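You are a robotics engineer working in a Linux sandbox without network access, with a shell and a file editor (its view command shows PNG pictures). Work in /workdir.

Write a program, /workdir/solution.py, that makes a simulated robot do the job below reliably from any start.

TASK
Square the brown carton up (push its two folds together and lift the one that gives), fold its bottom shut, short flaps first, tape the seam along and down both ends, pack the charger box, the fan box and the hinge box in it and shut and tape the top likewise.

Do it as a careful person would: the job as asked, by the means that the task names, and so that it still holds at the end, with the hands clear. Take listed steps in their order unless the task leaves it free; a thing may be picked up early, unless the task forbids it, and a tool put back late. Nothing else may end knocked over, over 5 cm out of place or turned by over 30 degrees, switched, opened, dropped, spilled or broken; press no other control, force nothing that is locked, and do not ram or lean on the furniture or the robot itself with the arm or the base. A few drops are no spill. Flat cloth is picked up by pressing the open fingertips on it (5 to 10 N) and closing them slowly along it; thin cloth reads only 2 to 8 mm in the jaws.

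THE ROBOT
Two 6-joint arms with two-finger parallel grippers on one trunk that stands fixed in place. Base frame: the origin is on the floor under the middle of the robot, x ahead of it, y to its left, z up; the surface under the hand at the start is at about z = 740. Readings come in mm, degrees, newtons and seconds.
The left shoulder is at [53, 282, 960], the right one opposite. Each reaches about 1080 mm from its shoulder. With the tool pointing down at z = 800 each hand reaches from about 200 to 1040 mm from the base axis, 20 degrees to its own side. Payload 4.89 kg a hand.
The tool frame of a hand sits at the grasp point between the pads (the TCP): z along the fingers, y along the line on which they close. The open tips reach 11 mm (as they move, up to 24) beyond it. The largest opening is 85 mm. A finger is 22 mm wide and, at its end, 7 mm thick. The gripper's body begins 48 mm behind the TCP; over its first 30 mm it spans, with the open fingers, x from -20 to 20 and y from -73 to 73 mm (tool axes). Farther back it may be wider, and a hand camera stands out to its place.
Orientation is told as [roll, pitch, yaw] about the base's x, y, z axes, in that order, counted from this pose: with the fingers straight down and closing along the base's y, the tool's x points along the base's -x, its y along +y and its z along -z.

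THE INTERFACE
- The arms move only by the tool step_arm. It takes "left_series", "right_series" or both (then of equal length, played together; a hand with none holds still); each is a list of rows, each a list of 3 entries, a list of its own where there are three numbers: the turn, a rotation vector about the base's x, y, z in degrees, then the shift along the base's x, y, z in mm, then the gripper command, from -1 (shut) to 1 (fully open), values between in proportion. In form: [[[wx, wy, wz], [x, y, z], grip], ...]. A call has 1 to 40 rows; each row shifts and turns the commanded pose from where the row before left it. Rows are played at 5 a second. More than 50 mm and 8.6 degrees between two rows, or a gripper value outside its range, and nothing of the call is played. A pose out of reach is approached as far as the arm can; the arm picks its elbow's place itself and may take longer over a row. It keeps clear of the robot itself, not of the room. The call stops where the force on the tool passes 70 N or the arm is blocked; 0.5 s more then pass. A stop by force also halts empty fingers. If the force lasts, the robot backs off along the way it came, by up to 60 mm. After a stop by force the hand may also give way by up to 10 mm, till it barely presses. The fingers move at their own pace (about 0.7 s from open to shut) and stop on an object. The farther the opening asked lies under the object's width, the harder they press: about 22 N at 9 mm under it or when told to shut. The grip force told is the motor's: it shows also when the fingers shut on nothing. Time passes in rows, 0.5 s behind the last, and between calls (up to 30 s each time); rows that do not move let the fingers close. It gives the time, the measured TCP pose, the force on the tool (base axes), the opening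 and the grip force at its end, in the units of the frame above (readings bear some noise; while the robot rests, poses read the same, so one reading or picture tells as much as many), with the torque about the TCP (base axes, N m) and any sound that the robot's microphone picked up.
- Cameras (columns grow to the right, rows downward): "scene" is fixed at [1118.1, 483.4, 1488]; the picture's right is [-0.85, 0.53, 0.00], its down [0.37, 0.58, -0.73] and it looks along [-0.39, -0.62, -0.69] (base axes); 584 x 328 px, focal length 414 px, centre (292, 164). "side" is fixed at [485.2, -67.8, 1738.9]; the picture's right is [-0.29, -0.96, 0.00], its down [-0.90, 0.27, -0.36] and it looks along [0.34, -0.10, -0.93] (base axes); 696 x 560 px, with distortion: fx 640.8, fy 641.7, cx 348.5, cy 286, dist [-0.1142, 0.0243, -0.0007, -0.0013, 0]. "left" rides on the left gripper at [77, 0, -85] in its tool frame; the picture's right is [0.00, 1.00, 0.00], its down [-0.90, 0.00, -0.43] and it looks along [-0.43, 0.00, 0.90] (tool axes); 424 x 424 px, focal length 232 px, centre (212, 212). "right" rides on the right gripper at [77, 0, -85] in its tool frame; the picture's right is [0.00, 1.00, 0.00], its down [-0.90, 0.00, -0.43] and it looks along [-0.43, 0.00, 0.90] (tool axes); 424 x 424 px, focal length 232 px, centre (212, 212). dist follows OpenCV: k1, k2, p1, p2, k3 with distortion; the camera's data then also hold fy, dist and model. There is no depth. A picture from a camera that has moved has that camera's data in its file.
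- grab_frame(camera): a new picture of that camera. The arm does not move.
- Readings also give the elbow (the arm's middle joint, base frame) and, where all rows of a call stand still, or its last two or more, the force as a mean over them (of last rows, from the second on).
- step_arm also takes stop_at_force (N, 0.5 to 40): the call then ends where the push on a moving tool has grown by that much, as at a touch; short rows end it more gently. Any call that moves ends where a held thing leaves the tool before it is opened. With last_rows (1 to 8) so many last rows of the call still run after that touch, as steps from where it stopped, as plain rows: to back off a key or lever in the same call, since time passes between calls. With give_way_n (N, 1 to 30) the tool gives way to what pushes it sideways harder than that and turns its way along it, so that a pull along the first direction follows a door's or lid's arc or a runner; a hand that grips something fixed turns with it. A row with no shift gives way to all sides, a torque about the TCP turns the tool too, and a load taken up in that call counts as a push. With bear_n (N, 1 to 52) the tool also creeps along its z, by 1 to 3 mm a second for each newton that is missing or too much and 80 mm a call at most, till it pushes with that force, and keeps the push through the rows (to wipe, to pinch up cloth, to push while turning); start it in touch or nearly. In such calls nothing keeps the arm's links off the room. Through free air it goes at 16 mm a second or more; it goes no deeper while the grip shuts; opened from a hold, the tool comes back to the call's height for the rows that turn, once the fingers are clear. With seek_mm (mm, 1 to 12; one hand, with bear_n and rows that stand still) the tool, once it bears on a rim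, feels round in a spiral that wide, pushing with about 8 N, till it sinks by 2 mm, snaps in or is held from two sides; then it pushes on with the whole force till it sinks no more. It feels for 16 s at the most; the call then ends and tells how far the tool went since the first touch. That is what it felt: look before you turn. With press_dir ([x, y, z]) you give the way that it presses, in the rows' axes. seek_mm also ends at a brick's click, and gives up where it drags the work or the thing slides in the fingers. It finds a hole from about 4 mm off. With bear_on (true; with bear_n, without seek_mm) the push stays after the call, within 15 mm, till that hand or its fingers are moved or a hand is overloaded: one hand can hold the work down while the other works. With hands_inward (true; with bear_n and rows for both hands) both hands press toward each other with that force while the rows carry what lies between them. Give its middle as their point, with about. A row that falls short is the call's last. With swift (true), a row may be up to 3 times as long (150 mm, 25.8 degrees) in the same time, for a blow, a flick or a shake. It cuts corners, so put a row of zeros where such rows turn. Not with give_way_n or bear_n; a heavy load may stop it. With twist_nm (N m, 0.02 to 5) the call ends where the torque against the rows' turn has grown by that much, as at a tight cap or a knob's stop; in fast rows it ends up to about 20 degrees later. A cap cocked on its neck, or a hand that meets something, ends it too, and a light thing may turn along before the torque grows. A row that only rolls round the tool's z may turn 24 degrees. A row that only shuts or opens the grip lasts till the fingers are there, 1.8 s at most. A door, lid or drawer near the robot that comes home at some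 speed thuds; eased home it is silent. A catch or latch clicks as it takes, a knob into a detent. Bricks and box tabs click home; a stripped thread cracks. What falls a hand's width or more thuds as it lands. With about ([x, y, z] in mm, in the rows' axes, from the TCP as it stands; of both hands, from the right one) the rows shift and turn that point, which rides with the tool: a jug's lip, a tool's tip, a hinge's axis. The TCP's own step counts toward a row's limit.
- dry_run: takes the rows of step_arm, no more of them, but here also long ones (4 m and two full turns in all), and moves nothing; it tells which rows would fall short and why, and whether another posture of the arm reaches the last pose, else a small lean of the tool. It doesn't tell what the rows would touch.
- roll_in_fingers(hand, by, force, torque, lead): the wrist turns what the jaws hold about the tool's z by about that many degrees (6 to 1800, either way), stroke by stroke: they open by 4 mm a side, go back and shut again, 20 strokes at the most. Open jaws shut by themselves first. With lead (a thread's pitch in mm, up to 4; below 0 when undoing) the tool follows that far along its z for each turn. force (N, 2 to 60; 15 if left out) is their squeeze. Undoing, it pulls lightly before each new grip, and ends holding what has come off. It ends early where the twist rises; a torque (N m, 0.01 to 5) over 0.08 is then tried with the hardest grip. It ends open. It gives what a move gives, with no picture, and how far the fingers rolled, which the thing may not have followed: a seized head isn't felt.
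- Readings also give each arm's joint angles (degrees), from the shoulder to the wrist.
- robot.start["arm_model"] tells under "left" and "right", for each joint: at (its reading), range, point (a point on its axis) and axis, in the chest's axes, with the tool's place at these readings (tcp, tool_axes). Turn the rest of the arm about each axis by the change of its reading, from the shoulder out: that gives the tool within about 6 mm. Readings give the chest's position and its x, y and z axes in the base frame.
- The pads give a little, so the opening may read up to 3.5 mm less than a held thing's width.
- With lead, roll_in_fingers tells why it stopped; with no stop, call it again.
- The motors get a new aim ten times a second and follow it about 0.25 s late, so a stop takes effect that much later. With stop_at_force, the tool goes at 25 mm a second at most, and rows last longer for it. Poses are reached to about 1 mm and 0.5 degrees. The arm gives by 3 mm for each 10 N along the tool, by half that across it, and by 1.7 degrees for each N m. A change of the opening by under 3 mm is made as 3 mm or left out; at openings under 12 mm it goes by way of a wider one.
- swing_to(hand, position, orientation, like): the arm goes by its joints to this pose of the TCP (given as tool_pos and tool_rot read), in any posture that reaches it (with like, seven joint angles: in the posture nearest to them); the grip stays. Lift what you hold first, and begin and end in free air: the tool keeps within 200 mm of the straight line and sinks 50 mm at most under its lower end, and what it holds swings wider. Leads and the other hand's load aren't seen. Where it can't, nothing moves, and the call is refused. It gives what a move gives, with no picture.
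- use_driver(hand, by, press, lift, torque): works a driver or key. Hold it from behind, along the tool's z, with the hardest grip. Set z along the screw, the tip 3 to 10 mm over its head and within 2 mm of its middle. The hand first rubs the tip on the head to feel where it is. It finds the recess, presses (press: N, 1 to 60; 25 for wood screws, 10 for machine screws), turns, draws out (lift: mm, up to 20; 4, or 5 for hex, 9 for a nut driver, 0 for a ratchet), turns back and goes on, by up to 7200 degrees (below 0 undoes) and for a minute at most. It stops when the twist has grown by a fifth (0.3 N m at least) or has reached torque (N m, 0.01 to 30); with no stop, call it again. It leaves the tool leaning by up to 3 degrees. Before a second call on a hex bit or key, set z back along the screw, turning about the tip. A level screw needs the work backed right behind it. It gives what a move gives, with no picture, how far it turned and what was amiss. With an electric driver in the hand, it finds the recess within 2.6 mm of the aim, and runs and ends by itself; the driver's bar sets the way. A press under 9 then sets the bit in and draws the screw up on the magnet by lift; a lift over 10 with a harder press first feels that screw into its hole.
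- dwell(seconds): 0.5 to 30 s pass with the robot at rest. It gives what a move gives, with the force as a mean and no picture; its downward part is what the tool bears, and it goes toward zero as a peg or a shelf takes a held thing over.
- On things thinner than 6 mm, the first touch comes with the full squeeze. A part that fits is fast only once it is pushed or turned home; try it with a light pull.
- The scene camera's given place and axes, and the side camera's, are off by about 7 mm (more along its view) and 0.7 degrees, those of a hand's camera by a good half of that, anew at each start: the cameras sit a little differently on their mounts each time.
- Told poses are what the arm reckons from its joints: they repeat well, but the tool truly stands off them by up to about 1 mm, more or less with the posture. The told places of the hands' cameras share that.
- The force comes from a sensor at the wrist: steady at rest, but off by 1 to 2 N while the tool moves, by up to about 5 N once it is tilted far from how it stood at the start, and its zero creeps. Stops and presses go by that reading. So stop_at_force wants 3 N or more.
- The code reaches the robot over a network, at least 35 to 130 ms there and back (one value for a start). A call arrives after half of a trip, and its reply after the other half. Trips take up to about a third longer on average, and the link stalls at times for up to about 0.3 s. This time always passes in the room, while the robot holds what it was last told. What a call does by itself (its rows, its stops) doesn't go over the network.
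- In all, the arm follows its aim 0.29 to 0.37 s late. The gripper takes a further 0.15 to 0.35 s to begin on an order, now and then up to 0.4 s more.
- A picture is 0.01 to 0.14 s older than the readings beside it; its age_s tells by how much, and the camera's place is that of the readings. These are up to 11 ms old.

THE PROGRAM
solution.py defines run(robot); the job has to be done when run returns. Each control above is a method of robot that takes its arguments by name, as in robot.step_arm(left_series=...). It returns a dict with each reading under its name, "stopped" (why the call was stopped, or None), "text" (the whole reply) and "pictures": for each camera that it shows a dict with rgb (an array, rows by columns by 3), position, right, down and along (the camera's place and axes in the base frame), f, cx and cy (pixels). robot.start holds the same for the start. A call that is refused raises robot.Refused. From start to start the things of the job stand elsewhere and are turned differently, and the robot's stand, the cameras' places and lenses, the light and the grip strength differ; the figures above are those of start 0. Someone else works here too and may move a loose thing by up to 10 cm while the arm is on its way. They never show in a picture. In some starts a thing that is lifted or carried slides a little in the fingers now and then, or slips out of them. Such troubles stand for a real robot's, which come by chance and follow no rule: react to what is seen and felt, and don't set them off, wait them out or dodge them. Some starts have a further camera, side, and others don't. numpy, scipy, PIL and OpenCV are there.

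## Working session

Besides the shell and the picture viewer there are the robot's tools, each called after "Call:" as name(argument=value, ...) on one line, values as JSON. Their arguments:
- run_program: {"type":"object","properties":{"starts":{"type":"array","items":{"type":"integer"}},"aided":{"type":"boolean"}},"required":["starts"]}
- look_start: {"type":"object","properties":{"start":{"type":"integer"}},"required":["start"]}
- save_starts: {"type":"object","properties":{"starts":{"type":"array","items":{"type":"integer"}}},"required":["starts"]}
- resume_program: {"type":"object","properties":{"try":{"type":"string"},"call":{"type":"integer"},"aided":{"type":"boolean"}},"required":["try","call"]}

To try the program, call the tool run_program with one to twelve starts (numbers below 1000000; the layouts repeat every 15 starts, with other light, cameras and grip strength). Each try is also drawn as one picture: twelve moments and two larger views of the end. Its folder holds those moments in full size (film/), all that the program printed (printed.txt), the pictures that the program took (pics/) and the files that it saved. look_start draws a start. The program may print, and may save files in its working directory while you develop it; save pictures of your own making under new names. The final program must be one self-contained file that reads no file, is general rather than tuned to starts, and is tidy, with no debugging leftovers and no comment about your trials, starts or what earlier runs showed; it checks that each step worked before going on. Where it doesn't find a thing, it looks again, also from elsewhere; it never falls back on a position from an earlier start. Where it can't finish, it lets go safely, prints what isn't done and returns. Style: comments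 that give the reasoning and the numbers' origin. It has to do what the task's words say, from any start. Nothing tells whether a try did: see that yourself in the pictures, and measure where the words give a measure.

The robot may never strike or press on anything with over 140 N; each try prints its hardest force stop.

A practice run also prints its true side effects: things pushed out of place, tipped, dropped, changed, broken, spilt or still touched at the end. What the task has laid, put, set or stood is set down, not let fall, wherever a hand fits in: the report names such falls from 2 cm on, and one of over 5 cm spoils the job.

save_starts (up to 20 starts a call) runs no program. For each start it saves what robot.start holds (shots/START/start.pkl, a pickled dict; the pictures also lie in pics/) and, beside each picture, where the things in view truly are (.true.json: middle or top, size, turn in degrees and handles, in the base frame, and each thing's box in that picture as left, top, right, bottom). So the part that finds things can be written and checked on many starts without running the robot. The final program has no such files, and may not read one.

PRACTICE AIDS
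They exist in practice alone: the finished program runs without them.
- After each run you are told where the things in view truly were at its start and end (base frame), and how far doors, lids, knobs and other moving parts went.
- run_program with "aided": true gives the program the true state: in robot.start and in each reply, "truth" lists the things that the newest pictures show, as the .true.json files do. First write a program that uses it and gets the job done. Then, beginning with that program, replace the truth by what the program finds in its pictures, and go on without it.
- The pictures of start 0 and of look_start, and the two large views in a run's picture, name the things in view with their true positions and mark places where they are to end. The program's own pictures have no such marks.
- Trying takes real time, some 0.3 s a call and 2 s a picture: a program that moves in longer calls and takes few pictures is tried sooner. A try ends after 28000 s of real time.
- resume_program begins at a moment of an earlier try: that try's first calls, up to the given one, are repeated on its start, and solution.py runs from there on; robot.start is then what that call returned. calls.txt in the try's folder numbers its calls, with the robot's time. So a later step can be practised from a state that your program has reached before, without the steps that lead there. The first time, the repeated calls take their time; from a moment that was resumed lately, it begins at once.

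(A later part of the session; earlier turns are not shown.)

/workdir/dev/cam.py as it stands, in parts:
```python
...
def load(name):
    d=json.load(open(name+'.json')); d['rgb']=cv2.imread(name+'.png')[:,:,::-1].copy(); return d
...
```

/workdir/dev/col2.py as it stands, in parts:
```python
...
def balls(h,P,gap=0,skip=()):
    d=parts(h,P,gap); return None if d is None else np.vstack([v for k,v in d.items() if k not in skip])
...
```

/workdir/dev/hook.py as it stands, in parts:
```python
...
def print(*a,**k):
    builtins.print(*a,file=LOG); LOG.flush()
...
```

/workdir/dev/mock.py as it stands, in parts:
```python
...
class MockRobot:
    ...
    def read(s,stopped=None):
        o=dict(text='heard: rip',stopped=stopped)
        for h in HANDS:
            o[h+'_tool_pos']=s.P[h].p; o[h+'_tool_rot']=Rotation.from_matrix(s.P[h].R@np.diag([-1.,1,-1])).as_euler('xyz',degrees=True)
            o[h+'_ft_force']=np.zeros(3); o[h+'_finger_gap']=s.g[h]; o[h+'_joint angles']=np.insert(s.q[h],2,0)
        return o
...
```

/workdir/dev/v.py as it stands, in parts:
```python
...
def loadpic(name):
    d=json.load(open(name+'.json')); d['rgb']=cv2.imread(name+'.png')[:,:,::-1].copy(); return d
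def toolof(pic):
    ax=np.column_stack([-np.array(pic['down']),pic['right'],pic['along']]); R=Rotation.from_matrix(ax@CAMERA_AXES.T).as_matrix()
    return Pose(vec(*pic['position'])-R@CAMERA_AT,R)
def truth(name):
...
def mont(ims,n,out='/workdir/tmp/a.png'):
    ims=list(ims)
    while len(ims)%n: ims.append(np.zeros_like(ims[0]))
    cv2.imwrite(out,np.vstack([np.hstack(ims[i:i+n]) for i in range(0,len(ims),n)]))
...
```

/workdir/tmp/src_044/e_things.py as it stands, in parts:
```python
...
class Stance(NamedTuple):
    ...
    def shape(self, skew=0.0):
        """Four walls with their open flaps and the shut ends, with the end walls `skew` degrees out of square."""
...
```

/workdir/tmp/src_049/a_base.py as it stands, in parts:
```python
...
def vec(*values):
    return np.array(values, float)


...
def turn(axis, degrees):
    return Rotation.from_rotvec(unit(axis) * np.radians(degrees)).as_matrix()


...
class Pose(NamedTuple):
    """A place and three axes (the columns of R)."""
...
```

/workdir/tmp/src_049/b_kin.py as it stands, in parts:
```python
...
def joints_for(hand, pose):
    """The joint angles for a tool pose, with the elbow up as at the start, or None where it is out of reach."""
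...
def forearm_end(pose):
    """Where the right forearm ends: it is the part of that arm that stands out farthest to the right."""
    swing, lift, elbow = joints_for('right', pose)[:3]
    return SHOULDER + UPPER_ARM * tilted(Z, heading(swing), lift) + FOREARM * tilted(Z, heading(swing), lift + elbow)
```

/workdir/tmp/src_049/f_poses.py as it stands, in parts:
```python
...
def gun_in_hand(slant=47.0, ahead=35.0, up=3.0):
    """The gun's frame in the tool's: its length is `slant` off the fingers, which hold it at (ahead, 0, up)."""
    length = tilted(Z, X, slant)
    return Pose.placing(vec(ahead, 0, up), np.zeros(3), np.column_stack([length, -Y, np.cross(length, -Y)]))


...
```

View /workdir/tmp/a.png

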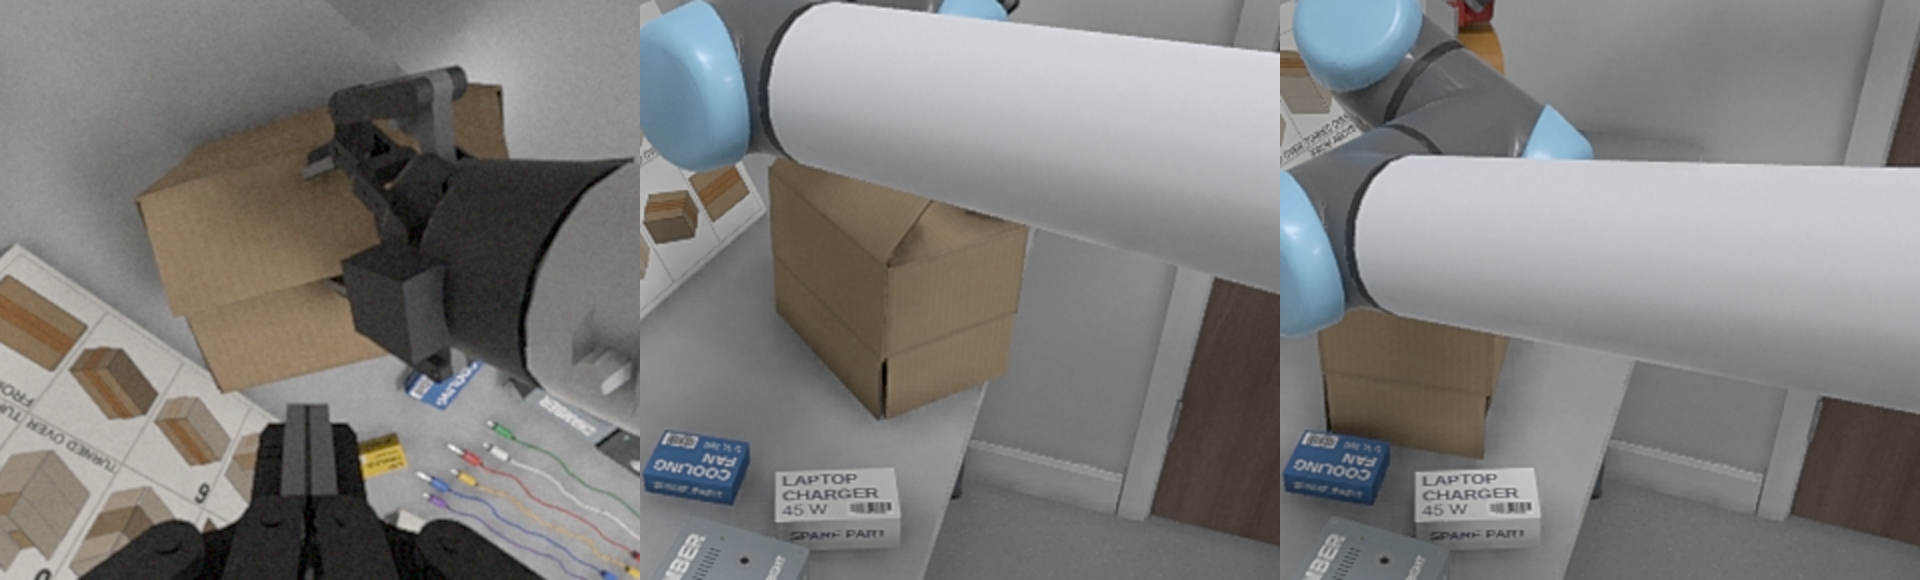

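```bash
cd /workdir && echo 26; awk -F'[# ]' '$2>=107 && $2<=146' runs/049_start26/trace.txt | cut -c1-120 | grep -v make_way; grep -A3 -B8 '^!!' runs/049_start26/log.txt | cut -c1-150 | head -30; echo 21; awk -F'[# ]' '$2>=340 && $2<=382' runs/049_start21/trace.txt | cut -c1-120 | grep -v make_way
```

```text
26
#107 t261 lay_tape r[ 889.3 -375.7 1165.5] F[-2.  -1.7 -3.1] g22 
#108 t264 lay_tape r[ 887.2 -373.8 1060.7] F[-3.  -1.1 -3.1] g22 
#109 t266 roll r[ 875.8 -364.  1064.5] F[ 1.9 -3.8 -4.9] g22  rip
#110 t267 roll r[ 873.8 -362.5 1064.3] F[ 2.5 -5.3 -3. ] g22 
#111 t269 roll r[ 873.4 -362.6 1079.5] F[ 2.4 -4.5 -5. ] g22  rip
#112 t270 roll r[ 873.3 -361.8 1079.8] F[ 2.6 -5.1 -5. ] g22 
#113 t272 roll r[ 872.7 -361.5 1095.6] F[ 2.7 -5.  -4.7] g22  rip
#114 t275 roll r[ 838.3 -330.7 1127.5] F[ 0.3 -3.9 -2.3] g22  rip
#115 t278 roll r[ 801.6 -297.4 1133.9] F[-1.2 -1.8  1.7] g22  rip
#116 t280 roll r[ 801.6 -297.7 1133.8] F[-1.  -1.4  4.2] g22 
#117 t282 roll r[ 775.6 -274.2 1133.8] F[-0.8 -2.3  5.3] g22  rip
#122 t290 keep_pressing l[ 761.  -166.1  942.9] F[-0.9 -0.8 14.5] g0 
#123 t292 roll r[ 776.9 -275.6 1133.8] F[-2.5 -1.2  3. ] g22 
#124 t293 roll r[ 776.9 -275.6 1133.8] F[-2.1 -1.   2.7] g22 
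#125 t295 roll r[ 776.3 -274.8 1133.7] F[-2.5 -0.8  5.4] g22 
#126 t297 roll r[ 743.6 -246.1 1134.1] F[-0.9 -2.4  4.9] g22  rip, rip
#127 t301 roll r[ 664.6 -174.4 1130.1] F[-1.  -2.1  3. ] g22  rip
#128 t303 roll r[ 664.6 -174.4 1130.1] F[-1.  -2.4  2.9] g22 
#129 t304 roll r[ 664.9 -174.3 1130.1] F[-2.6 -2.5  5. ] g22 
#130 t310 roll r[ 547.1  -67.3 1077.8] F[-2.1 -2.9  1.6] g22  rip, rip, rip
#131 t311 roll r[ 546.6  -66.4 1077. ] F[-3.1 -2.6  5. ] g22 
#132 t315 roll r[ 497.7  -23.  1009. ] F[-4.5 -1.4 -0.7] g22 
#133 t317 roll r[ 495.9  -21.8 1004.1] F[-9.9  3.5  6.2] g22 
#134 t318 roll r[ 496.2  -21.4 1003.9] F[-7.9  1.6  4.3] g22 
#135 t320 roll r[494.6 -19.8 986.2] F[-9.3  5.   8.6] g26 
#136 t321 roll r[494.4 -19.7 985.9] F[-6.   1.4  6.7] g26 
#137 t323 roll r[494.7 -19.3 985.9] F[-8.3  3.1  7.1] g26 
#138 t324 roll r[494.4 -19.6 985.8] F[-7.3  2.6  7.1] g26 
#139 t326 roll r[492.4 -17.4 969.2] F[-10.2   8.2   7.7] g30 
#140 t328 roll r[492.8 -16.5 968.7] F[-6.3  4.   6.9] g30 
#141 t330 lay_tape r[ 506.3  -30.  1080.5] F[-2.5 -2.3 -5.5] g22  snap
#142 t334 lay_tape r[ 650.7 -424.6 1165.1] F[-2.1 -1.3 -4.6] g22 
#143 t335 tape l[ 771.2 -154.5  973.8] F[ 0.8 -0.6 -0.8] g0 
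#144 t336 rise l[ 771.2 -155.2 1036.3] F[ 0.7 -0.3 -1.3] g0 
#145 t341 tape l[ 599.7  131.3 1035.7] F[-0.7  0.1 -0.4] g0 
#146 t348 put_gun_back r[ 650.4 -425.  1165. ] F[-1.9 -2.6 -5.5] g22 
   #106 MOVED red tape gun [ 804. -622.  769.  -10.    0.] > [ 653. -421. 1102.  125.   93.]
   #106 in hand [44.3 34.8 -0.1 -1. ] 0.99
   #118 STOP stopped in row 1 (left hand): the held thing left the tool; the commanded pose is now the measured one
   #141 >> heard: snap
   #148 MOVED red tape gun [ 653. -421. 1102.  125.   93.] > [ 707. -397. 1160.   11.    3.]
   #148 in hand [45.4 32.   2.7 -0.1] 0.99
   #155 MOVED red tape gun [ 707. -397. 1160.   11.    3.] > [ 804. -621.  769.  -10.    0.]
   #155 search_bench red (710,-623,-9.9) q0.89
!! taping the bottom: the tape has not taken #155 tape<g
  <trouble> #157 t364 c[674.0, -284.0, 866.0] yaw-41.0 tilt90 kbf=90 ktf=1 kw=91 fbf=91 ftf=0 lbf=96 ltf=0 lw=89 rbf=94 rw=89 
Trouble in taping the bottom: the tape has not taken.
   #163 fit_carton S01 (726,-228,-41.5) skew0.0 q0.96 true [ 725.5 -227.   866. ] yaw -41.0 k90.9
--
   #411 MOVED red tape gun [ 804. -622.  769.  -10.    0.] > [ 656. -421. 1104.  122.   94.]
   #411 in hand [43.4 36.2 -0.4 -1.2] 0.99
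   #424 STOP stopped in row 1 (left hand): the held thing left the tool; the commanded pose is now the measured one
   #443 >> heard: snap
   #450 MOVED red tape gun [ 656. -421. 1104.  122.   94.] > [ 704. -396. 1158.   10.    4.]
   #450 in hand [44.  33.9  2.3 -0.3] 0.99
   #457 MOVED red tape gun [ 704. -396. 1158.   10.    4.] > [ 803. -621.  769.   -9.    0.]
   #457 search_bench red (708,-623,-9.5) q0.89
!! taping the top: the tape has not taken #457 tape<g
  <trouble> #459 t1030 c[777.0, -163.0, 792.0] yaw-41.0 tilt90 kbf=90 ktf=90 kw=91 ftf=90 ltf=90 lw=89 rbf=90 rtf=90 rw=89 
Trouble in taping the top: the tape has not taken.
   #465 fit_carton S11 (728,-223,-40.7) skew0.0 q0.96 true [ 727.5 -222.   792. ] yaw -41.0 k90.8
21
#342 t785 lay_tape r[ 887.8 -372.  1090.1] F[ 3.5 -1.2 -4.6] g22 
#343 t787 lay_tape r[ 886.2 -370.8  986.8] F[ 3.3 -1.2 -4. ] g22 
#344 t789 roll r[ 874.4 -359.9  990.4] F[ 6.7 -4.3 -4.7] g22 
#345 t790 roll r[ 872.9 -359.3  991. ] F[ 7.4 -4.8 -4.4] g22  rip
#346 t792 roll r[ 873.1 -358.6 1005.7] F[ 7.1 -4.8 -5.2] g22  rip
#347 t794 roll r[ 872.1 -358.4 1006.3] F[ 7.8 -4.6 -4.6] g22 
#348 t795 roll r[ 872.  -357.9 1022.7] F[ 7.3 -4.8 -5. ] g22  rip
#349 t799 roll r[ 838.3 -327.9 1052.8] F[ 4.1 -1.3 -4.9] g22  rip
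#350 t801 roll r[ 800.2 -294.5 1059.7] F[ 4.2 -1.9  1.6] g22 
#351 t803 roll r[ 800.3 -294.6 1059.7] F[ 3.9 -2.3  3.5] g22 
#352 t804 roll r[ 800.4 -294.6 1059.6] F[ 3.6 -2.2  2.9] g22 
#353 t806 roll r[ 800.4 -294.7 1059.6] F[ 4.1 -2.5  5.2] g22 
#354 t808 roll r[ 774.1 -271.1 1059.7] F[ 4.9 -2.5  5.3] g22  rip
#359 t817 keep_pressing l[ 759.6 -159.5  868.7] F[-3.2 -0.9 14.4] g0 
#360 t818 roll r[ 775.5 -272.7 1059.7] F[ 4.6 -1.   4.8] g22 
#361 t821 roll r[ 742.6 -243.3 1059.7] F[ 4.2 -2.5  6.5] g22  rip, rip
#362 t825 roll r[ 661.7 -171.7 1055.8] F[ 3.5 -2.9  3.3] g22  rip, rip
#363 t826 roll r[ 661.7 -171.7 1055.8] F[ 4.  -2.4  3.2] g22 
#364 t828 roll r[ 661.8 -171.5 1055.8] F[ 3.2 -2.6  3.7] g22 
#365 t834 roll r[ 544.9  -66.6 1003.6] F[ 4.9 -3.2  2.9] g22  rip, rip
#366 t835 roll r[ 544.7  -66.4 1003.1] F[ 3.3 -3.   3.1] g22 
#367 t837 roll r[ 543.8  -66.3 1002.3] F[ 3.5 -2.   5.6] g22 
#368 t840 roll r[494.9 -22.3 935.2] F[ 2.4 -1.   1. ] g22 
#369 t842 roll r[492.6 -20.9 929.9] F[-1.5  3.2  6.5] g22 
#370 t844 roll r[492.4 -20.9 929.7] F[0.  1.9 6.1] g22 
#371 t846 roll r[490.3 -17.9 913.7] F[-6.1  8.6 12. ] g24 
#372 t847 roll r[489.4 -17.4 912.7] F[0.  3.4 9. ] g24 
#373 t848 roll r[489.4 -17.3 912.6] F[-0.1  3.3  8.7] g24 
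#374 t850 roll r[488.6 -16.7 912.1] F[1.  2.4 8. ] g24 
#375 t852 roll r[488.2 -16.3 894.2] F[-1.4  4.6  8. ] g29 
#376 t853 roll r[487.9 -16.  893.5] F[1.3 2.1 7.6] g29 
#377 t857 lay_tape r[ 502.8  -28.7 1006.1] F[ 4.7 -1.7 -5.1] g22  snap
#378 t861 lay_tape r[ 650.3 -425.1 1165.7] F[ 4.  -1.2 -5.1] g22 
#379 t862 tape l[ 769.3 -148.7  898. ] F[-0.5 -1.7 -3.5] g0 
#380 t863 rise l[ 769.5 -148.7 1034.8] F[-0.5 -1.7 -3.8] g0 
#381 t868 tape l[ 599.8  130.6 1034.8] F[-0.3  0.5  0.3] g0 
#382 t876 put_gun_back r[ 650.1 -425.9 1165.3] F[ 3.6 -0.5 -6. ] g22 
```

```bash
cd /workdir && echo 21; grep -A14 -B7 -m1 '^!!' runs/049_start21/log.txt | cut -c1-170; awk -F'[# ]' '$2>=250 && $2<=258' runs/049_start21/trace.txt | cut -c1-120; echo 25;  grep -A16 -B6 -m1 '^!!' runs/049_start25/log.txt | cut -c1-170;  awk -F'[# ]' '$2>=368 && $2<=380' runs/049_start25/trace.txt | cut -c1-120
```

```text
21
   #235 fit_on_bench blue (730,-281,-79.0) q0.90
== 8 #235 t559 carton (728,-272,-79.7)
   #238 search_bench yellow (935,-8,77.4) q0.78
   #248 MOVED hinge box [938.  -6. 753.  77.   0.] > [823. -29. 753.  77.   0.]
   #248 search_bench yellow (821,-29,76.2) q0.78
   #251 fit_on_bench yellow (823,-28,77.8) q0.85
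   #255 STOP stopped in row 8 (right hand): the held thing left the tool; the commanded pose is now the measured one
!! packing the hinge box: the thing has slipped out of the fingers #255 move<take_box<pack
   #256 MOVED hinge box [823. -29. 753.  77.   0.] > [823. -28. 753.  71.   0.]
  <trouble> #257 t599 c[801.0, -256.0, 792.0] yaw-80.0 tilt90 ktf=1 fbf=90 ftf=1 lbf=90 ltf=0 lw=89 
Trouble in packing the hinge box: the thing has slipped out of the fingers.
   #263 fit_carton S10 (728,-271,-79.4) skew0.0 q0.91 true [ 725.5 -270.   792. ] yaw -80.0 k90.8
   #263 fit_on_bench yellow (1220,-520,-61.5) q0.00
   #266 search_bench yellow (822,-29,69.5) q0.79
   #269 fit_on_bench yellow (824,-27,71.6) q0.85
   #276 MOVED hinge box [823. -28. 753.  71.   0.] > [ 735. -313. 1095.  -79.    1.]
   #276 fit_carton S10 (727,-273,-79.0) skew0.0 q0.90 true [ 725.5 -270.   792. ] yaw -80.0 k90.8
   #285 MOVED hinge box [ 735. -313. 1095.  -79.    1.] > [ 728. -279.  820.  -79.    0.]
   #285 fit_carton S10 (728,-271,-79.6) skew0.0 q0.92 true [ 725.5 -270.   792. ] yaw -80.0 k90.8
   #285 fit_on_bench yellow (731,-281,-78.8) q0.95
== 9 #285 t652 carton (728,-271,-79.6)
   #298 MOVED charger box [ 728. -281.  765.  -79.    0.] > [ 723. -239.  765.  -42.    0.]
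#252 t592 take_box r[823.1 -28.  811.3] F[ 0.1  0.2 -1.6] g67 
#253 t595 take_box r[823.1 -27.9 770.9] F[ 0.5 -0.1 -0.5] g67 
#254 t597 grip r[823.1 -27.8 771.1] F[-0.5 -0.7  2.7] g42 
#255 t599 take_box r[822.8 -28.  902.6] F[ 1.  -0.4 -0.3] g36 T
#258 t600 <lambda> r[ 823.1  -28.5 1002.3] F[ 0.9 -0.8 -0.7] g36 
25
   #331 in hand [47.  38.5  2.  -1. ] 0.98
   #344 STOP stopped in row 1 (left hand): the held thing left the tool; the commanded pose is now the measured one
   #366 >> heard: snap
   #373 MOVED red tape gun [ 653. -423. 1106.  137.   90.] > [ 712. -395. 1161.   10.    2.]
   #373 in hand [46.  27.7  3.6 -0.4] 0.99
   #375 STOP stopped in row 6 (right hand): the held thing left the tool; the commanded pose is now the measured one
!! taping the top: the thing has slipped out of the fingers #375 move<put_gun_back<tape
   #376 MOVED red tape gun [ 712. -395. 1161.   10.    2.] > [ 945. -687.  769.    4.    0.]
  <trouble> #377 t894 c[818.0, -164.0, 792.0] yaw-42.0 tilt90 kbf=90 ktf=90 kw=92 ftf=90 ltf=90 lw=88 rbf=90 rtf=90 rw=88 
Trouble in taping the top: the thing has slipped out of the fingers.
   #383 search_bench red (855,-711,4.1) q0.89
   #386 search_bench red (854,-711,3.8) q0.91
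   #395 MOVED red tape gun [ 945. -687.  769.    4.    0.] > [ 701. -398. 1162.   10.    0.]
   #395 in hand [47.4 37.6  3.  -0.5] 0.99
   #402 MOVED red tape gun [ 701. -398. 1162.   10.    0.] > [ 940. -649.  769.   -9.    0.]
   #402 search_bench red (846,-651,-9.8) q0.92
   #406 fit_carton S11 (768,-223,-42.2) skew0.0 q0.94 true [ 768.  -222.5  792. ] yaw -42.0 k91.8
   #406 fit_carton S11a (770,-225,-42.1) skew0.0 q0.87 true [ 768.  -222.5  792. ] yaw -42.0 k91.8
== 12 #406 t952 carton (768,-223,-42.2)
DONE
#368 t872 tape l[ 814.4 -149.4  898.9] F[ 0.4 -2.3 -1.1] g0 
#369 t873 rise l[ 815.  -149.2 1035.2] F[ 0.4 -2.4 -1.3] g0 
#370 t878 tape l[ 599.2  130.7 1035.5] F[-0.6 -0.8 -0.8] g0 
#371 t886 put_gun_back r[ 650.9 -423.7 1165.3] F[ 1.5  1.1 -2.7] g22 
#374 t892 put_gun_back r[ 876.  -654.5  973.1] F[ 1.3  1.5 -2.5] g22 
#375 t894 put_gun_back r[ 875.4 -654.2  803.6] F[1.7 1.1 2.1] g0 T
#378 t896 <lambda> l[ 601.1  131.5 1135.8] F[-0.6 -1.1 -0.7] g0 r[ 805.8 -644.1  875.1] F[1.5 1.5 0.9] g0 
#379 t897 rise r[ 806.3 -643.8 1044.6] F[1.2 0.8 0.9] g0 
#380 t899 <lambda> l[ 599.8  130.1 1045. ] F[-0.2 -0.8  0. ] g0 
```

```bash
cd /workdir && for s in 16 17 19 20 21 22 23 24 25 26 28 29; do echo "--- $s"; grep -E "STOP|>>" runs/049_start$s/log.txt | grep -v -E "left hand\): the held|heard: snap$" | cut -c1-140; awk '/^== 6/{exit} /MOVED (charger|fan|hinge)/' runs/049_start$s/log.txt | cut -c1-140; done
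```

```text
--- 16
--- 17
--- 19
--- 20
--- 21
   #255 STOP stopped in row 8 (right hand): the held thing left the tool; the commanded pose is now the measured one
--- 22
--- 23
   #154 >> the right forearm leant on something, up to 33 N
   #154 STOP stopped in row 4 (right hand): the arm was blocked; the commanded pose is now the measured one
   #146 MOVED fan box [862.  31. 752.   8.   0.] > [876.  74. 752.   0.   0.]
--- 24
--- 25
   #375 STOP stopped in row 6 (right hand): the held thing left the tool; the commanded pose is now the measured one
--- 26
--- 28
--- 29
```

```bash
cd /workdir && awk -F'[# ]' '$2>=147 && $2<=158' runs/049_start23/trace.txt | cut -c1-150; awk -F'[# ]' '$2>=117 && $2<=126' runs/048_start8/trace.txt | cut -c1-150; awk -F'[# ]' '$2>=196 && $2<=204' runs/048_start8/trace.txt | cut -c1-150; sed -n '150,158p' runs/049_start23/calls.txt | cut -c1-250; cat dev/mock.py | head -120
```

```text
#147 t330 put_gun_back r[ 820.  -653.4  969.5] F[-0.5  0.4 -3.3] g22 
#148 t332 put_gun_back r[ 820.3 -653.6  799.9] F[-1.  -0.1 -3.2] g22 
#149 t335 put_gun_back r[ 820.5 -653.5  771.8] F[ 0.4  0.3 -2.4] g22 T
#150 t338 grip r[ 819.9 -653.7  772.3] F[-0.7  0.7  0.9] g66 
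#151 t339 put_gun_back r[ 768.  -657.8  868.8] F[-0.4 -0.5  0.6] g66 
#154 t342 rise r[ 769.1 -658.3  973. ] F[-0.3 -0.3  0.4] g66 T
#155 t343 rise l[ 599.8  126.5 1044.4] F[ 0.   0.2 -1.3] g4 r[ 769.1 -657.7 1044.4] F[-0.8  0.8 -0.1] g66 
#156 t351 see_carton l[ 599.3  130.2 1044.6] F[-0.3  0.4 -1.1] g4 r[ 780.9 -201.2 1132.6] F[0.5 0.9 0. ] g66 
#117 t276 put_gun_back r[ 819.6 -652.2  807.8] F[-0.7  2.9 -3.3] g22 
#118 t280 put_gun_back r[ 819.4 -652.1  775.5] F[-0.8  2.1 -2.6] g22 T
#119 t282 grip r[ 819.8 -652.3  775.8] F[-0.5  3.2  0.5] g65 
#120 t284 put_gun_back r[ 773.2 -656.1  877.9] F[-0.9  2.8  0.6] g65 
#123 t287 rise r[ 773.1 -656.1 1045. ] F[-0.2  3.2  1. ] g65 
#124 t294 see_carton l[ 599.3  129.7 1044.7] F[-0.6  0.   0. ] g66 r[ 777.7 -227.8 1133.1] F[-0.4  0.7  0.2] g65 
#196 t452 put_gun_back r[ 815.3 -651.5  807.6] F[-0.7  2.6 -2.9] g22 
#197 t457 put_gun_back r[ 814.9 -651.5  773.4] F[-1.5  2.8 -2.7] g22 T
#198 t459 grip r[ 815.1 -651.5  773.7] F[-0.5  2.   0.8] g65 
#199 t461 put_gun_back r[ 769.2 -655.   876.7] F[-0.5  3.6  1. ] g65 
#202 t464 rise l[ 600.4  128.6 1044.9] F[-0.7  0.3  0.2] g0 r[ 769.6 -654.7 1045. ] F[0.3 2.6 0.2] g65 
#203 t472 see_carton l[ 600.1  130.  1045.1] F[-0.9  0.2  0.4] g0 r[ 760.8 -214.5 1133. ] F[0.2 0.4 0.8] g65 
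150 337.5 s step_arm
151 339.1 s step_arm
152 340.2 s dwell
153 340.2 s grab_frame
154 342.1 s step_arm
155 343.2 s step_arm
156 350.6 s step_arm
157 351.6 s dwell
158 351.6 s grab_frame
"""kinematic mock: runs the job with truth for vision; reports reach problems and clearances"""
exec(open('/workdir/dev/v.py').read()); exec(open('/workdir/dev/col2.py').read())
import sys,traceback
LAY=pickle.load(open('/workdir/tmp/layouts.pkl','rb'))
def callers(n=4):
    return '<'.join([f.name for f in traceback.extract_stack()[::-1] if f.filename.startswith('/workdir/src') and f.name not in('move','travel','shift','approach','<dictcomp>','<lambda>','do','clasp_move','look')][:n])
class MockRobot:
    class Refused(Exception): pass
    def __init__(s):
        s.P={'left':Pose(vec(670,256,1038),tool_axes(-Z,-X)),'right':Pose(vec(661,-312,1048),tool_axes(-Z,-X))}; s.g=dict.fromkeys(HANDS,85.); s.notes={}; s.t=0; s.job=None
        s.q={h:joints_for(h,s.P[h]) for h in HANDS}; s.start=s.read()
    def note(s,k,v=0):
        k=k+' '+callers(2); s.notes[k]=min(s.notes.get(k,1e9),v)
    def read(s,stopped=None):
        o=dict(text='heard: rip',stopped=stopped)
        for h in HANDS:
            o[h+'_tool_pos']=s.P[h].p; o[h+'_tool_rot']=Rotation.from_matrix(s.P[h].R@np.diag([-1.,1,-1])).as_euler('xyz',degrees=True)
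            o[h+'_ft_force']=np.zeros(3); o[h+'_finger_gap']=s.g[h]; o[h+'_joint angles']=np.insert(s.q[h],2,0)
        return o
    def dwell(s,seconds): s.t+=seconds+.6; return s.read()
    def step_arm(s,stop_at_force=None,**k):
        rows={h:k[h+'_series'] for h in HANDS if h+'_series' in k}; n=len(next(iter(rows.values()))); s.t+=.7
        stepmm=max(np.linalg.norm(r[0][1]) for r in rows.values()); c=callers(1)
        expect=stop_at_force and (stepmm<2.01 and stop_at_force<=6 and c!='tuck' or c=='take_between' and stop_at_force==8)
        for i in range(int(n*.5)+1 if expect else n):
            d=0
            for h,r in rows.items():
                w,t,g=r[i]; assert np.linalg.norm(w)<=8.6 and np.linalg.norm(t)<=50
                s.P[h]=Pose(s.P[h].p+t,Rotation.from_rotvec(np.radians(w)).as_matrix()@s.P[h].R); s.g[h]=(g+1)*42.5; d=max(d,np.linalg.norm(t))
                q=joints_for(h,s.P[h])
                if q is None: s.note('UNREACHABLE '+h,-1)
                else:
                    if np.abs(q-s.q[h]).max()>60: s.note('JUMP '+h,-np.abs(q-s.q[h]).max())
                    s.q[h]=q
            s.t+=max(.2,d/25 if stop_at_force else 0)
            if i%3==0 or i==n-1: s.check()
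        if s.job and callers(1)=='grip':
            c=callers(2); j=s.job
            if 'take_gun' in c: s.w=21
            elif 'take_box' in c: s.w=s.g['right']+5
            else: s.w=0
        s.g['right']=max(s.g['right'],getattr(s,'w',0))
        return s.read('as was asked' if expect else None)
    def check(s):
        A,B=[balls(h,s.P[h],s.g[h]) for h in HANDS]
        if A is None or B is None: return
        gun=getattr(s,'w',0)==21
        if gun: B=np.vstack([B,gunballs(s.P['right']@gun_in_hand())])
        d=dist(A[::2],B[::2]) if np.linalg.norm(s.P['left'].p-s.P['right'].p)<520 else 99
        if d<4:
            a,b=parts('left',s.P['left'],s.g['left']),parts('right',s.P['right'],s.g['right']); k=min(((dist(a[i],b[j]),i,j) for i in a for j in b))
            s.note(f'arms {k[1]}-{k[2]}',d)
            if 'v' in sys.argv: print(k,callers(3),s.job.middle().local(s.P['left'].p),s.job.middle().local(s.P['right'].p))
        d=(B[:,1]-B[:,3]).min()-s.wall
        if d<5: s.note('wall',d)
        for h in HANDS:
            C=balls(h,s.P[h],s.g[h],('tips',))
            d=boxd(C,(s.job.edge,-800,0),(1300,900,740))
            if d<4: s.note('table '+h,d)
            d=boxd(C,(s.job.back,-480,0),(1300,-120,800))
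            if d<4: s.note('leaflet '+h,d)
            for n,b in s.job.boxes.items():
                if s.job.arms.holding and not gun or 'take_box' in callers(2) and h=='right': continue
                d=boxd(C,BOX_SIZE[n]*(-.5,-.5,0),BOX_SIZE[n]*(.5,.5,1),b)
                if d<4: s.note(f'{n} {h}',d)
class Mock(Job):
    def survey(s): pass
    def look(s,hand,pose=None,**o):
        if pose is not None: s.arms.travel(**{hand:pose},**o)
        s.robot.t+=2; s.last_view=type('V',(),dict(without=lambda s,p:s,tool=s.arms.pose(hand)))(); return s.last_view
    def find(s,name,shape,hand,poses,view=None,**k):
        if view is None: s.look(hand,[p for p in poses if reaches(hand,p)][0])
        return s.carton if 'carton' in name else (s.gun_place or s.gun) if 'gun' in name else s.boxes[name]
    def carton_in(s,view,stance,skew=0): 
        return s.carton,0,0.9+0.05*(stance==s.stance)
    def see_gun_in_hand(s): return gun_in_hand()
    def seam_is_taped(s): s.see_carton(s.stance); return True
    def is_packed(s,n): s.see_carton(PACKING); return True
    def let_go(s): traceback.print_exc(limit=-3); raise SystemExit
def fit_on_bench(view,shape,guess,l=None): return guess,1
def force(a,hand):
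    f=sys._getframe(1); L=f.f_locals
    if f.f_code.co_name=='press': return L['outward']*roller_push(L['normal'])
    if f.f_code.co_name=='clasp' and 'half' in L: return L['middle'].R[:,0]*(8 if hand=='right' else -8)
    return np.zeros(3)
Arms.force=force
_shift=Arms.shift
def shift(a,left=None,right=None,**o):
    if 'bear_n' in o:
        L=sys._getframe(1).f_locals; L['self'].boxes[L['name']]=L['goal']; a.robot.log.append(f"drag {L['name'][:3]} {L['box'].p[:2]}>{L['goal'].p[:2]}")
    return _shift(a,left,right,**o)
Arms.shift=shift
def mock(i,lay=None):
    L=lay or LAY[i]; r=MockRobot(); j=Mock(r); r.job=j; r.log=[]
    px,py=(L['plug'] or ((886,160) if L['c'][0]>800 else (836,160)))[:2]
    j.edge=L['edge']; j.back=j.edge+385; r.wall=-797+py-160
    x,y,yaw=L['c']; j.carton=Pose.placing(vec(110,0,0),vec(x,y,TABLE),turn(Z,yaw))
    j.gun=Pose.level(*(L['gun'] or (j.edge+125,-600+(py-160),5)))
    j.gun_yaw=j.gun.yaw
    j.boxes={n:Pose.level(*L[k]) for n,k in (('charger box','ch'),('fan box','fan'),('hinge box','hinge'))}; j.row=np.mean([b.p[1] for b in j.boxes.values()])
    s=''
    try:
        for name,step in j.steps():
            j.do(name,step); s+=f' {j.carton.p[0]:.0f},{j.carton.p[1]:.0f},{j.carton.yaw:.0f}' if name[:5] in('squar','stand','turni','movin') else ''
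    except SystemExit: s+=' FAILED'
    print(i,f't{r.t:.0f}',s,*r.log)
    for k,v in r.notes.items(): print('     ',k,round(v))
if __name__=='__main__':
    for i in map(int,filter(str.isdigit,sys.argv[1:])): mock(i)
```

```bash
cd /workdir && cat > tmp/t.py <<'E'
exec(open('dev/v.py').read()); exec(open('dev/col2.py').read())
LAY=pickle.load(open('tmp/layouts.pkl','rb'))
for i in range(15): print(i,LAY[i]['edge'],LAY[i]['plug'],LAY[i]['gun'])
for yaw in (3.5,5,7):
  R=turn(Z,yaw)@gun_in_hand().R.T
  for p in ((820,-653.5,772),(768,-658,869),(769,-658.3,973),(769,-658,1044)):
    P=Pose(vec(*p),R); B=balls('right',P,65)
    print(yaw,p,forearm_end(P),joints_for('right',P),(B[:,1]-B[:,3]).min())
E
python3 tmp/t.py; cat dev/col2.py
```

```text
0 597.0 (836.0, 160.0, 1.0) (np.float64(716.1985080255237), np.float64(-597.4350680668861), np.float64(5.282953762428917))
1 599.0 (836.0, 60.0, 1.0) (714, -714, 7.6)
2 603.0 (836.0, 160.0, 1.0) (719, -601, 4.8)
3 597.0 (836.0, 160.0, 1.0) (753, -650, 3.6)
4 655.0 (886.0, 160.0, 1.0) (np.float64(779.5795141915656), np.float64(-600.88350548109), np.float64(6.015537725060291))
5 641.0 (886.0, 110.0, 1.0) (770, -650, 5)
6 595.0 (836.0, 160.0, 1.0) (699, -608, 7)
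7 601.0 (836.0, 160.0, 1.0) (np.float64(767.7003810667427), np.float64(-645.3421514106165), np.float64(15.652351127396598))
8 649.0 (886, 160, 1) (789, -668, 25)
9 651.0 (886, 160, 1) (np.float64(766.0186423913775), np.float64(-599.1057719707019), np.float64(4.383230051763205))
10 639.0 (886.0, 110.0, 1.0) (770, -650, 5)
11 593.0 (836.0, 160.0, 1.0) (np.float64(711.388239552213), np.float64(-615.5791122288655), np.float64(-9.891186007583213))
12 599.0 (836.0, 160.0, 1.0) (np.float64(741.6287851363766), np.float64(-582.1370931524528), np.float64(2.780612848393641))
13 603.0 (836.0, 110.0, 1.0) (720, -650, 5)
14 601.0 (836.0, 110.0, 1.0) (np.float64(713.0638700020846), np.float64(-640.5901894396317), np.float64(-1.0104294461336605))
3.5 (820, -653.5, 772) [ 513.3 -729.   889.7] [-34.3  52.4  94.9 183.7  65.3 150.5] -790.4880086602859
3.5 (768, -658, 869) [ 456.8 -724.6  988.4] [-37.5  37.5 104.5 177.1  63.4 147.5] -785.4411839778736
3.5 (769, -658.3, 973) [ 457.8 -725.  1092.4] [-37.5  27.4 101.3 163.8  63.4 147.6] -785.8512091854539
3.5 (769, -658, 1044) [ 457.9 -724.7 1163.4] [-37.4  21.9  97.2 154.3  63.5 147.6] -785.6218223887573
5 (820, -653.5, 772) [ 512.7 -732.1  890.6] [-34.6  52.4  94.7 182.7  64.2 148.8] -793.5739750734035
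5 (768, -658, 869) [ 456.2 -727.6  989.5] [-37.8  37.5 104.2 176.1  62.4 145.9] -788.4082515990372
5 (769, -658.3, 973) [ 457.3 -728.  1093.5] [-37.8  27.4 101.  162.8  62.4 145.9] -788.8204959100741
5 (769, -658, 1044) [ 457.3 -727.8 1164.5] [-37.8  22.   96.9 153.3  62.4 145.9] -788.5912038039666
7 (820, -653.5, 772) [ 512.  -736.3  892. ] [-35.   52.3  94.4 181.4  62.9 146.7] -797.6755287181097
7 (768, -658, 869) [ 455.6 -731.6  991.1] [-38.2  37.5 103.8 174.6  61.  143.6] -792.360026318427
7 (769, -658.3, 973) [ 456.7 -732.1 1095.1] [-38.2  27.5 100.6 161.4  61.1 143.6] -792.7750839196206
7 (769, -658, 1044) [ 456.7 -731.8 1166.1] [-38.2  22.2  96.4 151.9  61.1 143.7] -792.5458720651984
# offline capsule model on top of src
def links(h,P):
    q=joints_for(h,P)
    if q is None: return None
    q1,q2,q3,q4,q5,q6=q; e=heading(q1); n=heading(q1+90); d=lambda a:tilted(Z,e,a)
    S=SHOULDER; E=S+425*d(q2); W1=E+392*d(q2+q3); a5=d(q2+q3-q4+90); W2=W1+134*n; W=W2+100*a5
    L=np.array([S+138*n,E+138*n,E,W1,W2,W]); 
    if h=='left': L[:,1]*=-1
    return L
def seg(a,b,r,step=20):
    n=int(np.ceil(np.linalg.norm(b-a)/step))+1; return np.column_stack([np.linspace(a,b,n),np.full(n,r)])
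def handballs(P,gap):
    p=P.p; x,y,z=P.R.T; o=gap/2+3.5; t=tip_length(gap); k=45+gap*.12
    return dict(w3=seg(p-z*262,p-z*115,40),
      cam=np.vstack([seg(p+x*84-z*88,p+x*84-z*88,17),seg(p+x*40-z*110,p+x*80-z*92,8,8)]),block=seg(p-x*42-z*100,p-x*42-z*112,20,10),
      hand=np.vstack([seg(p-z*66-y*k,p-z*66+y*k,20,8),seg(p-z*90-y*20,p-z*90+y*20,30,8)]+[seg(p-z*45+y*j*(o+13),p+z*(t-32)+y*j*(o+7),12,8) for j in(-1,1)]),
      tips=np.vstack([seg(p+z*(t-30)+y*j*o+x*i,p+z*(t-3.5)+y*j*o+x*i,3.5,6) for j in(-1,1) for i in(-7.5,0,7.5)]))
def parts(h,P,gap=0):
    L=links(h,P)
    if L is None: return None
    S,E2,E,W1,W2,W=L; n=unit(W2-W1); a5=unit(W-W2)
    return dict(upper=seg(S,E2,60),elbow=seg(E2+n*10,E,60),fore=seg(E,W1,45),w1=seg(W1-n*20,W2,45),w2=seg(W2-a5*20,W,45),**handballs(P,gap))
def balls(h,P,gap=0,skip=()):
    d=parts(h,P,gap); return None if d is None else np.vstack([v for k,v in d.items() if k not in skip])
def gunballs(G):
    L=[seg(vec(-45,0,0),vec(50,0,0),20,10),seg(vec(235,-34,-15),vec(235,-34,15),11,10),seg(vec(160,0,-16),vec(220,-15,-16),12,10),seg(vec(160,25,0),vec(212,-5,0),24,10)]
    L+=[np.array([[127+32*np.cos(t),25+32*np.sin(t),0,30]]) for t in np.arange(8)*np.pi/4]
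    B=np.vstack(L); B[:,:3]=G.at(B[:,:3]); return B
def dist(A,B): return (np.linalg.norm(A[:,None,:3]-B[None,:,:3],axis=2)-A[:,None,3]-B[None,:,3]).min()
def boxd(A,lo,hi,P=None):
    c=A[:,:3] if P is None else P.local(A[:,:3])
    return (np.linalg.norm(np.maximum(0,np.maximum(vec(*lo)-c,c-vec(*hi))),axis=1)-A[:,3]).min()
def room(A,edge=590):
    return dict(table=boxd(A,(edge,-800,0),(1300,900,740)),things=min(boxd(A,(edge+25,-100,0),(1100,900,776)),boxd(A,(edge+60,0,0),(830,900,790))),
        leaf=boxd(A,(970,-500,0),(1300,0,850)),wall=(A[:,1]-A[:,3]).min()+765)
```

View /workdir/runs/049_start23/pics/204_scene.png

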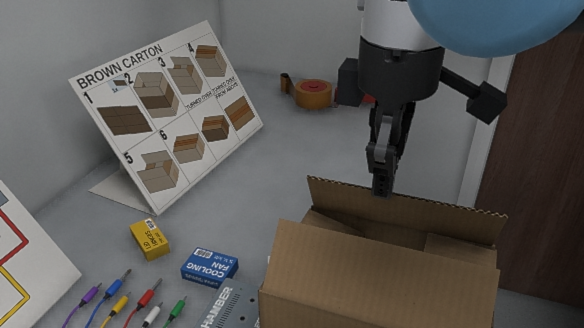

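```bash
cd /workdir && cat > tmp/t.py <<'E'
exec(open('dev/v.py').read())
ims=[]
for d,n in (('runs/049_start23/pics','000_scene'),('runs/049_start23/pics','000_side'),('runs/049_start23/pics','185_right'),('runs/049_start23/pics','177_right')):
    pic=loadpic(f'{d}/{n}')
    ax=np.column_stack([pic[k] for k in ('right','down','along')]); eye=vec(*pic['position'])
    im=cv2.resize((255*(pic['rgb'][:,:,::-1]/255.)**0.7).astype(np.uint8),None,fx=1.5,fy=1.5)
    def px(p):
        l=(p-eye)@ax; return tuple(int(v) for v in 1.5*(vec(pic['cx'],pic['cy'])+pic['f']*l[:2]/max(l[2],1)))
    for x in range(200,1101,100):
        for z in range(700,1301,100):
            q=px(vec(x,-797,z)); cv2.circle(im,q,2,(0,255,0),-1)
            if z in(700,1100): cv2.putText(im,f'{x},{z}',q,0,0.35,(0,255,255),1)
    ims.append(cv2.copyMakeBorder(im,0,840-im.shape[0],0,1044-im.shape[1],cv2.BORDER_CONSTANT))
mont(ims[:2],2)
E
python3 tmp/t.py
```

```text
(no output)
```

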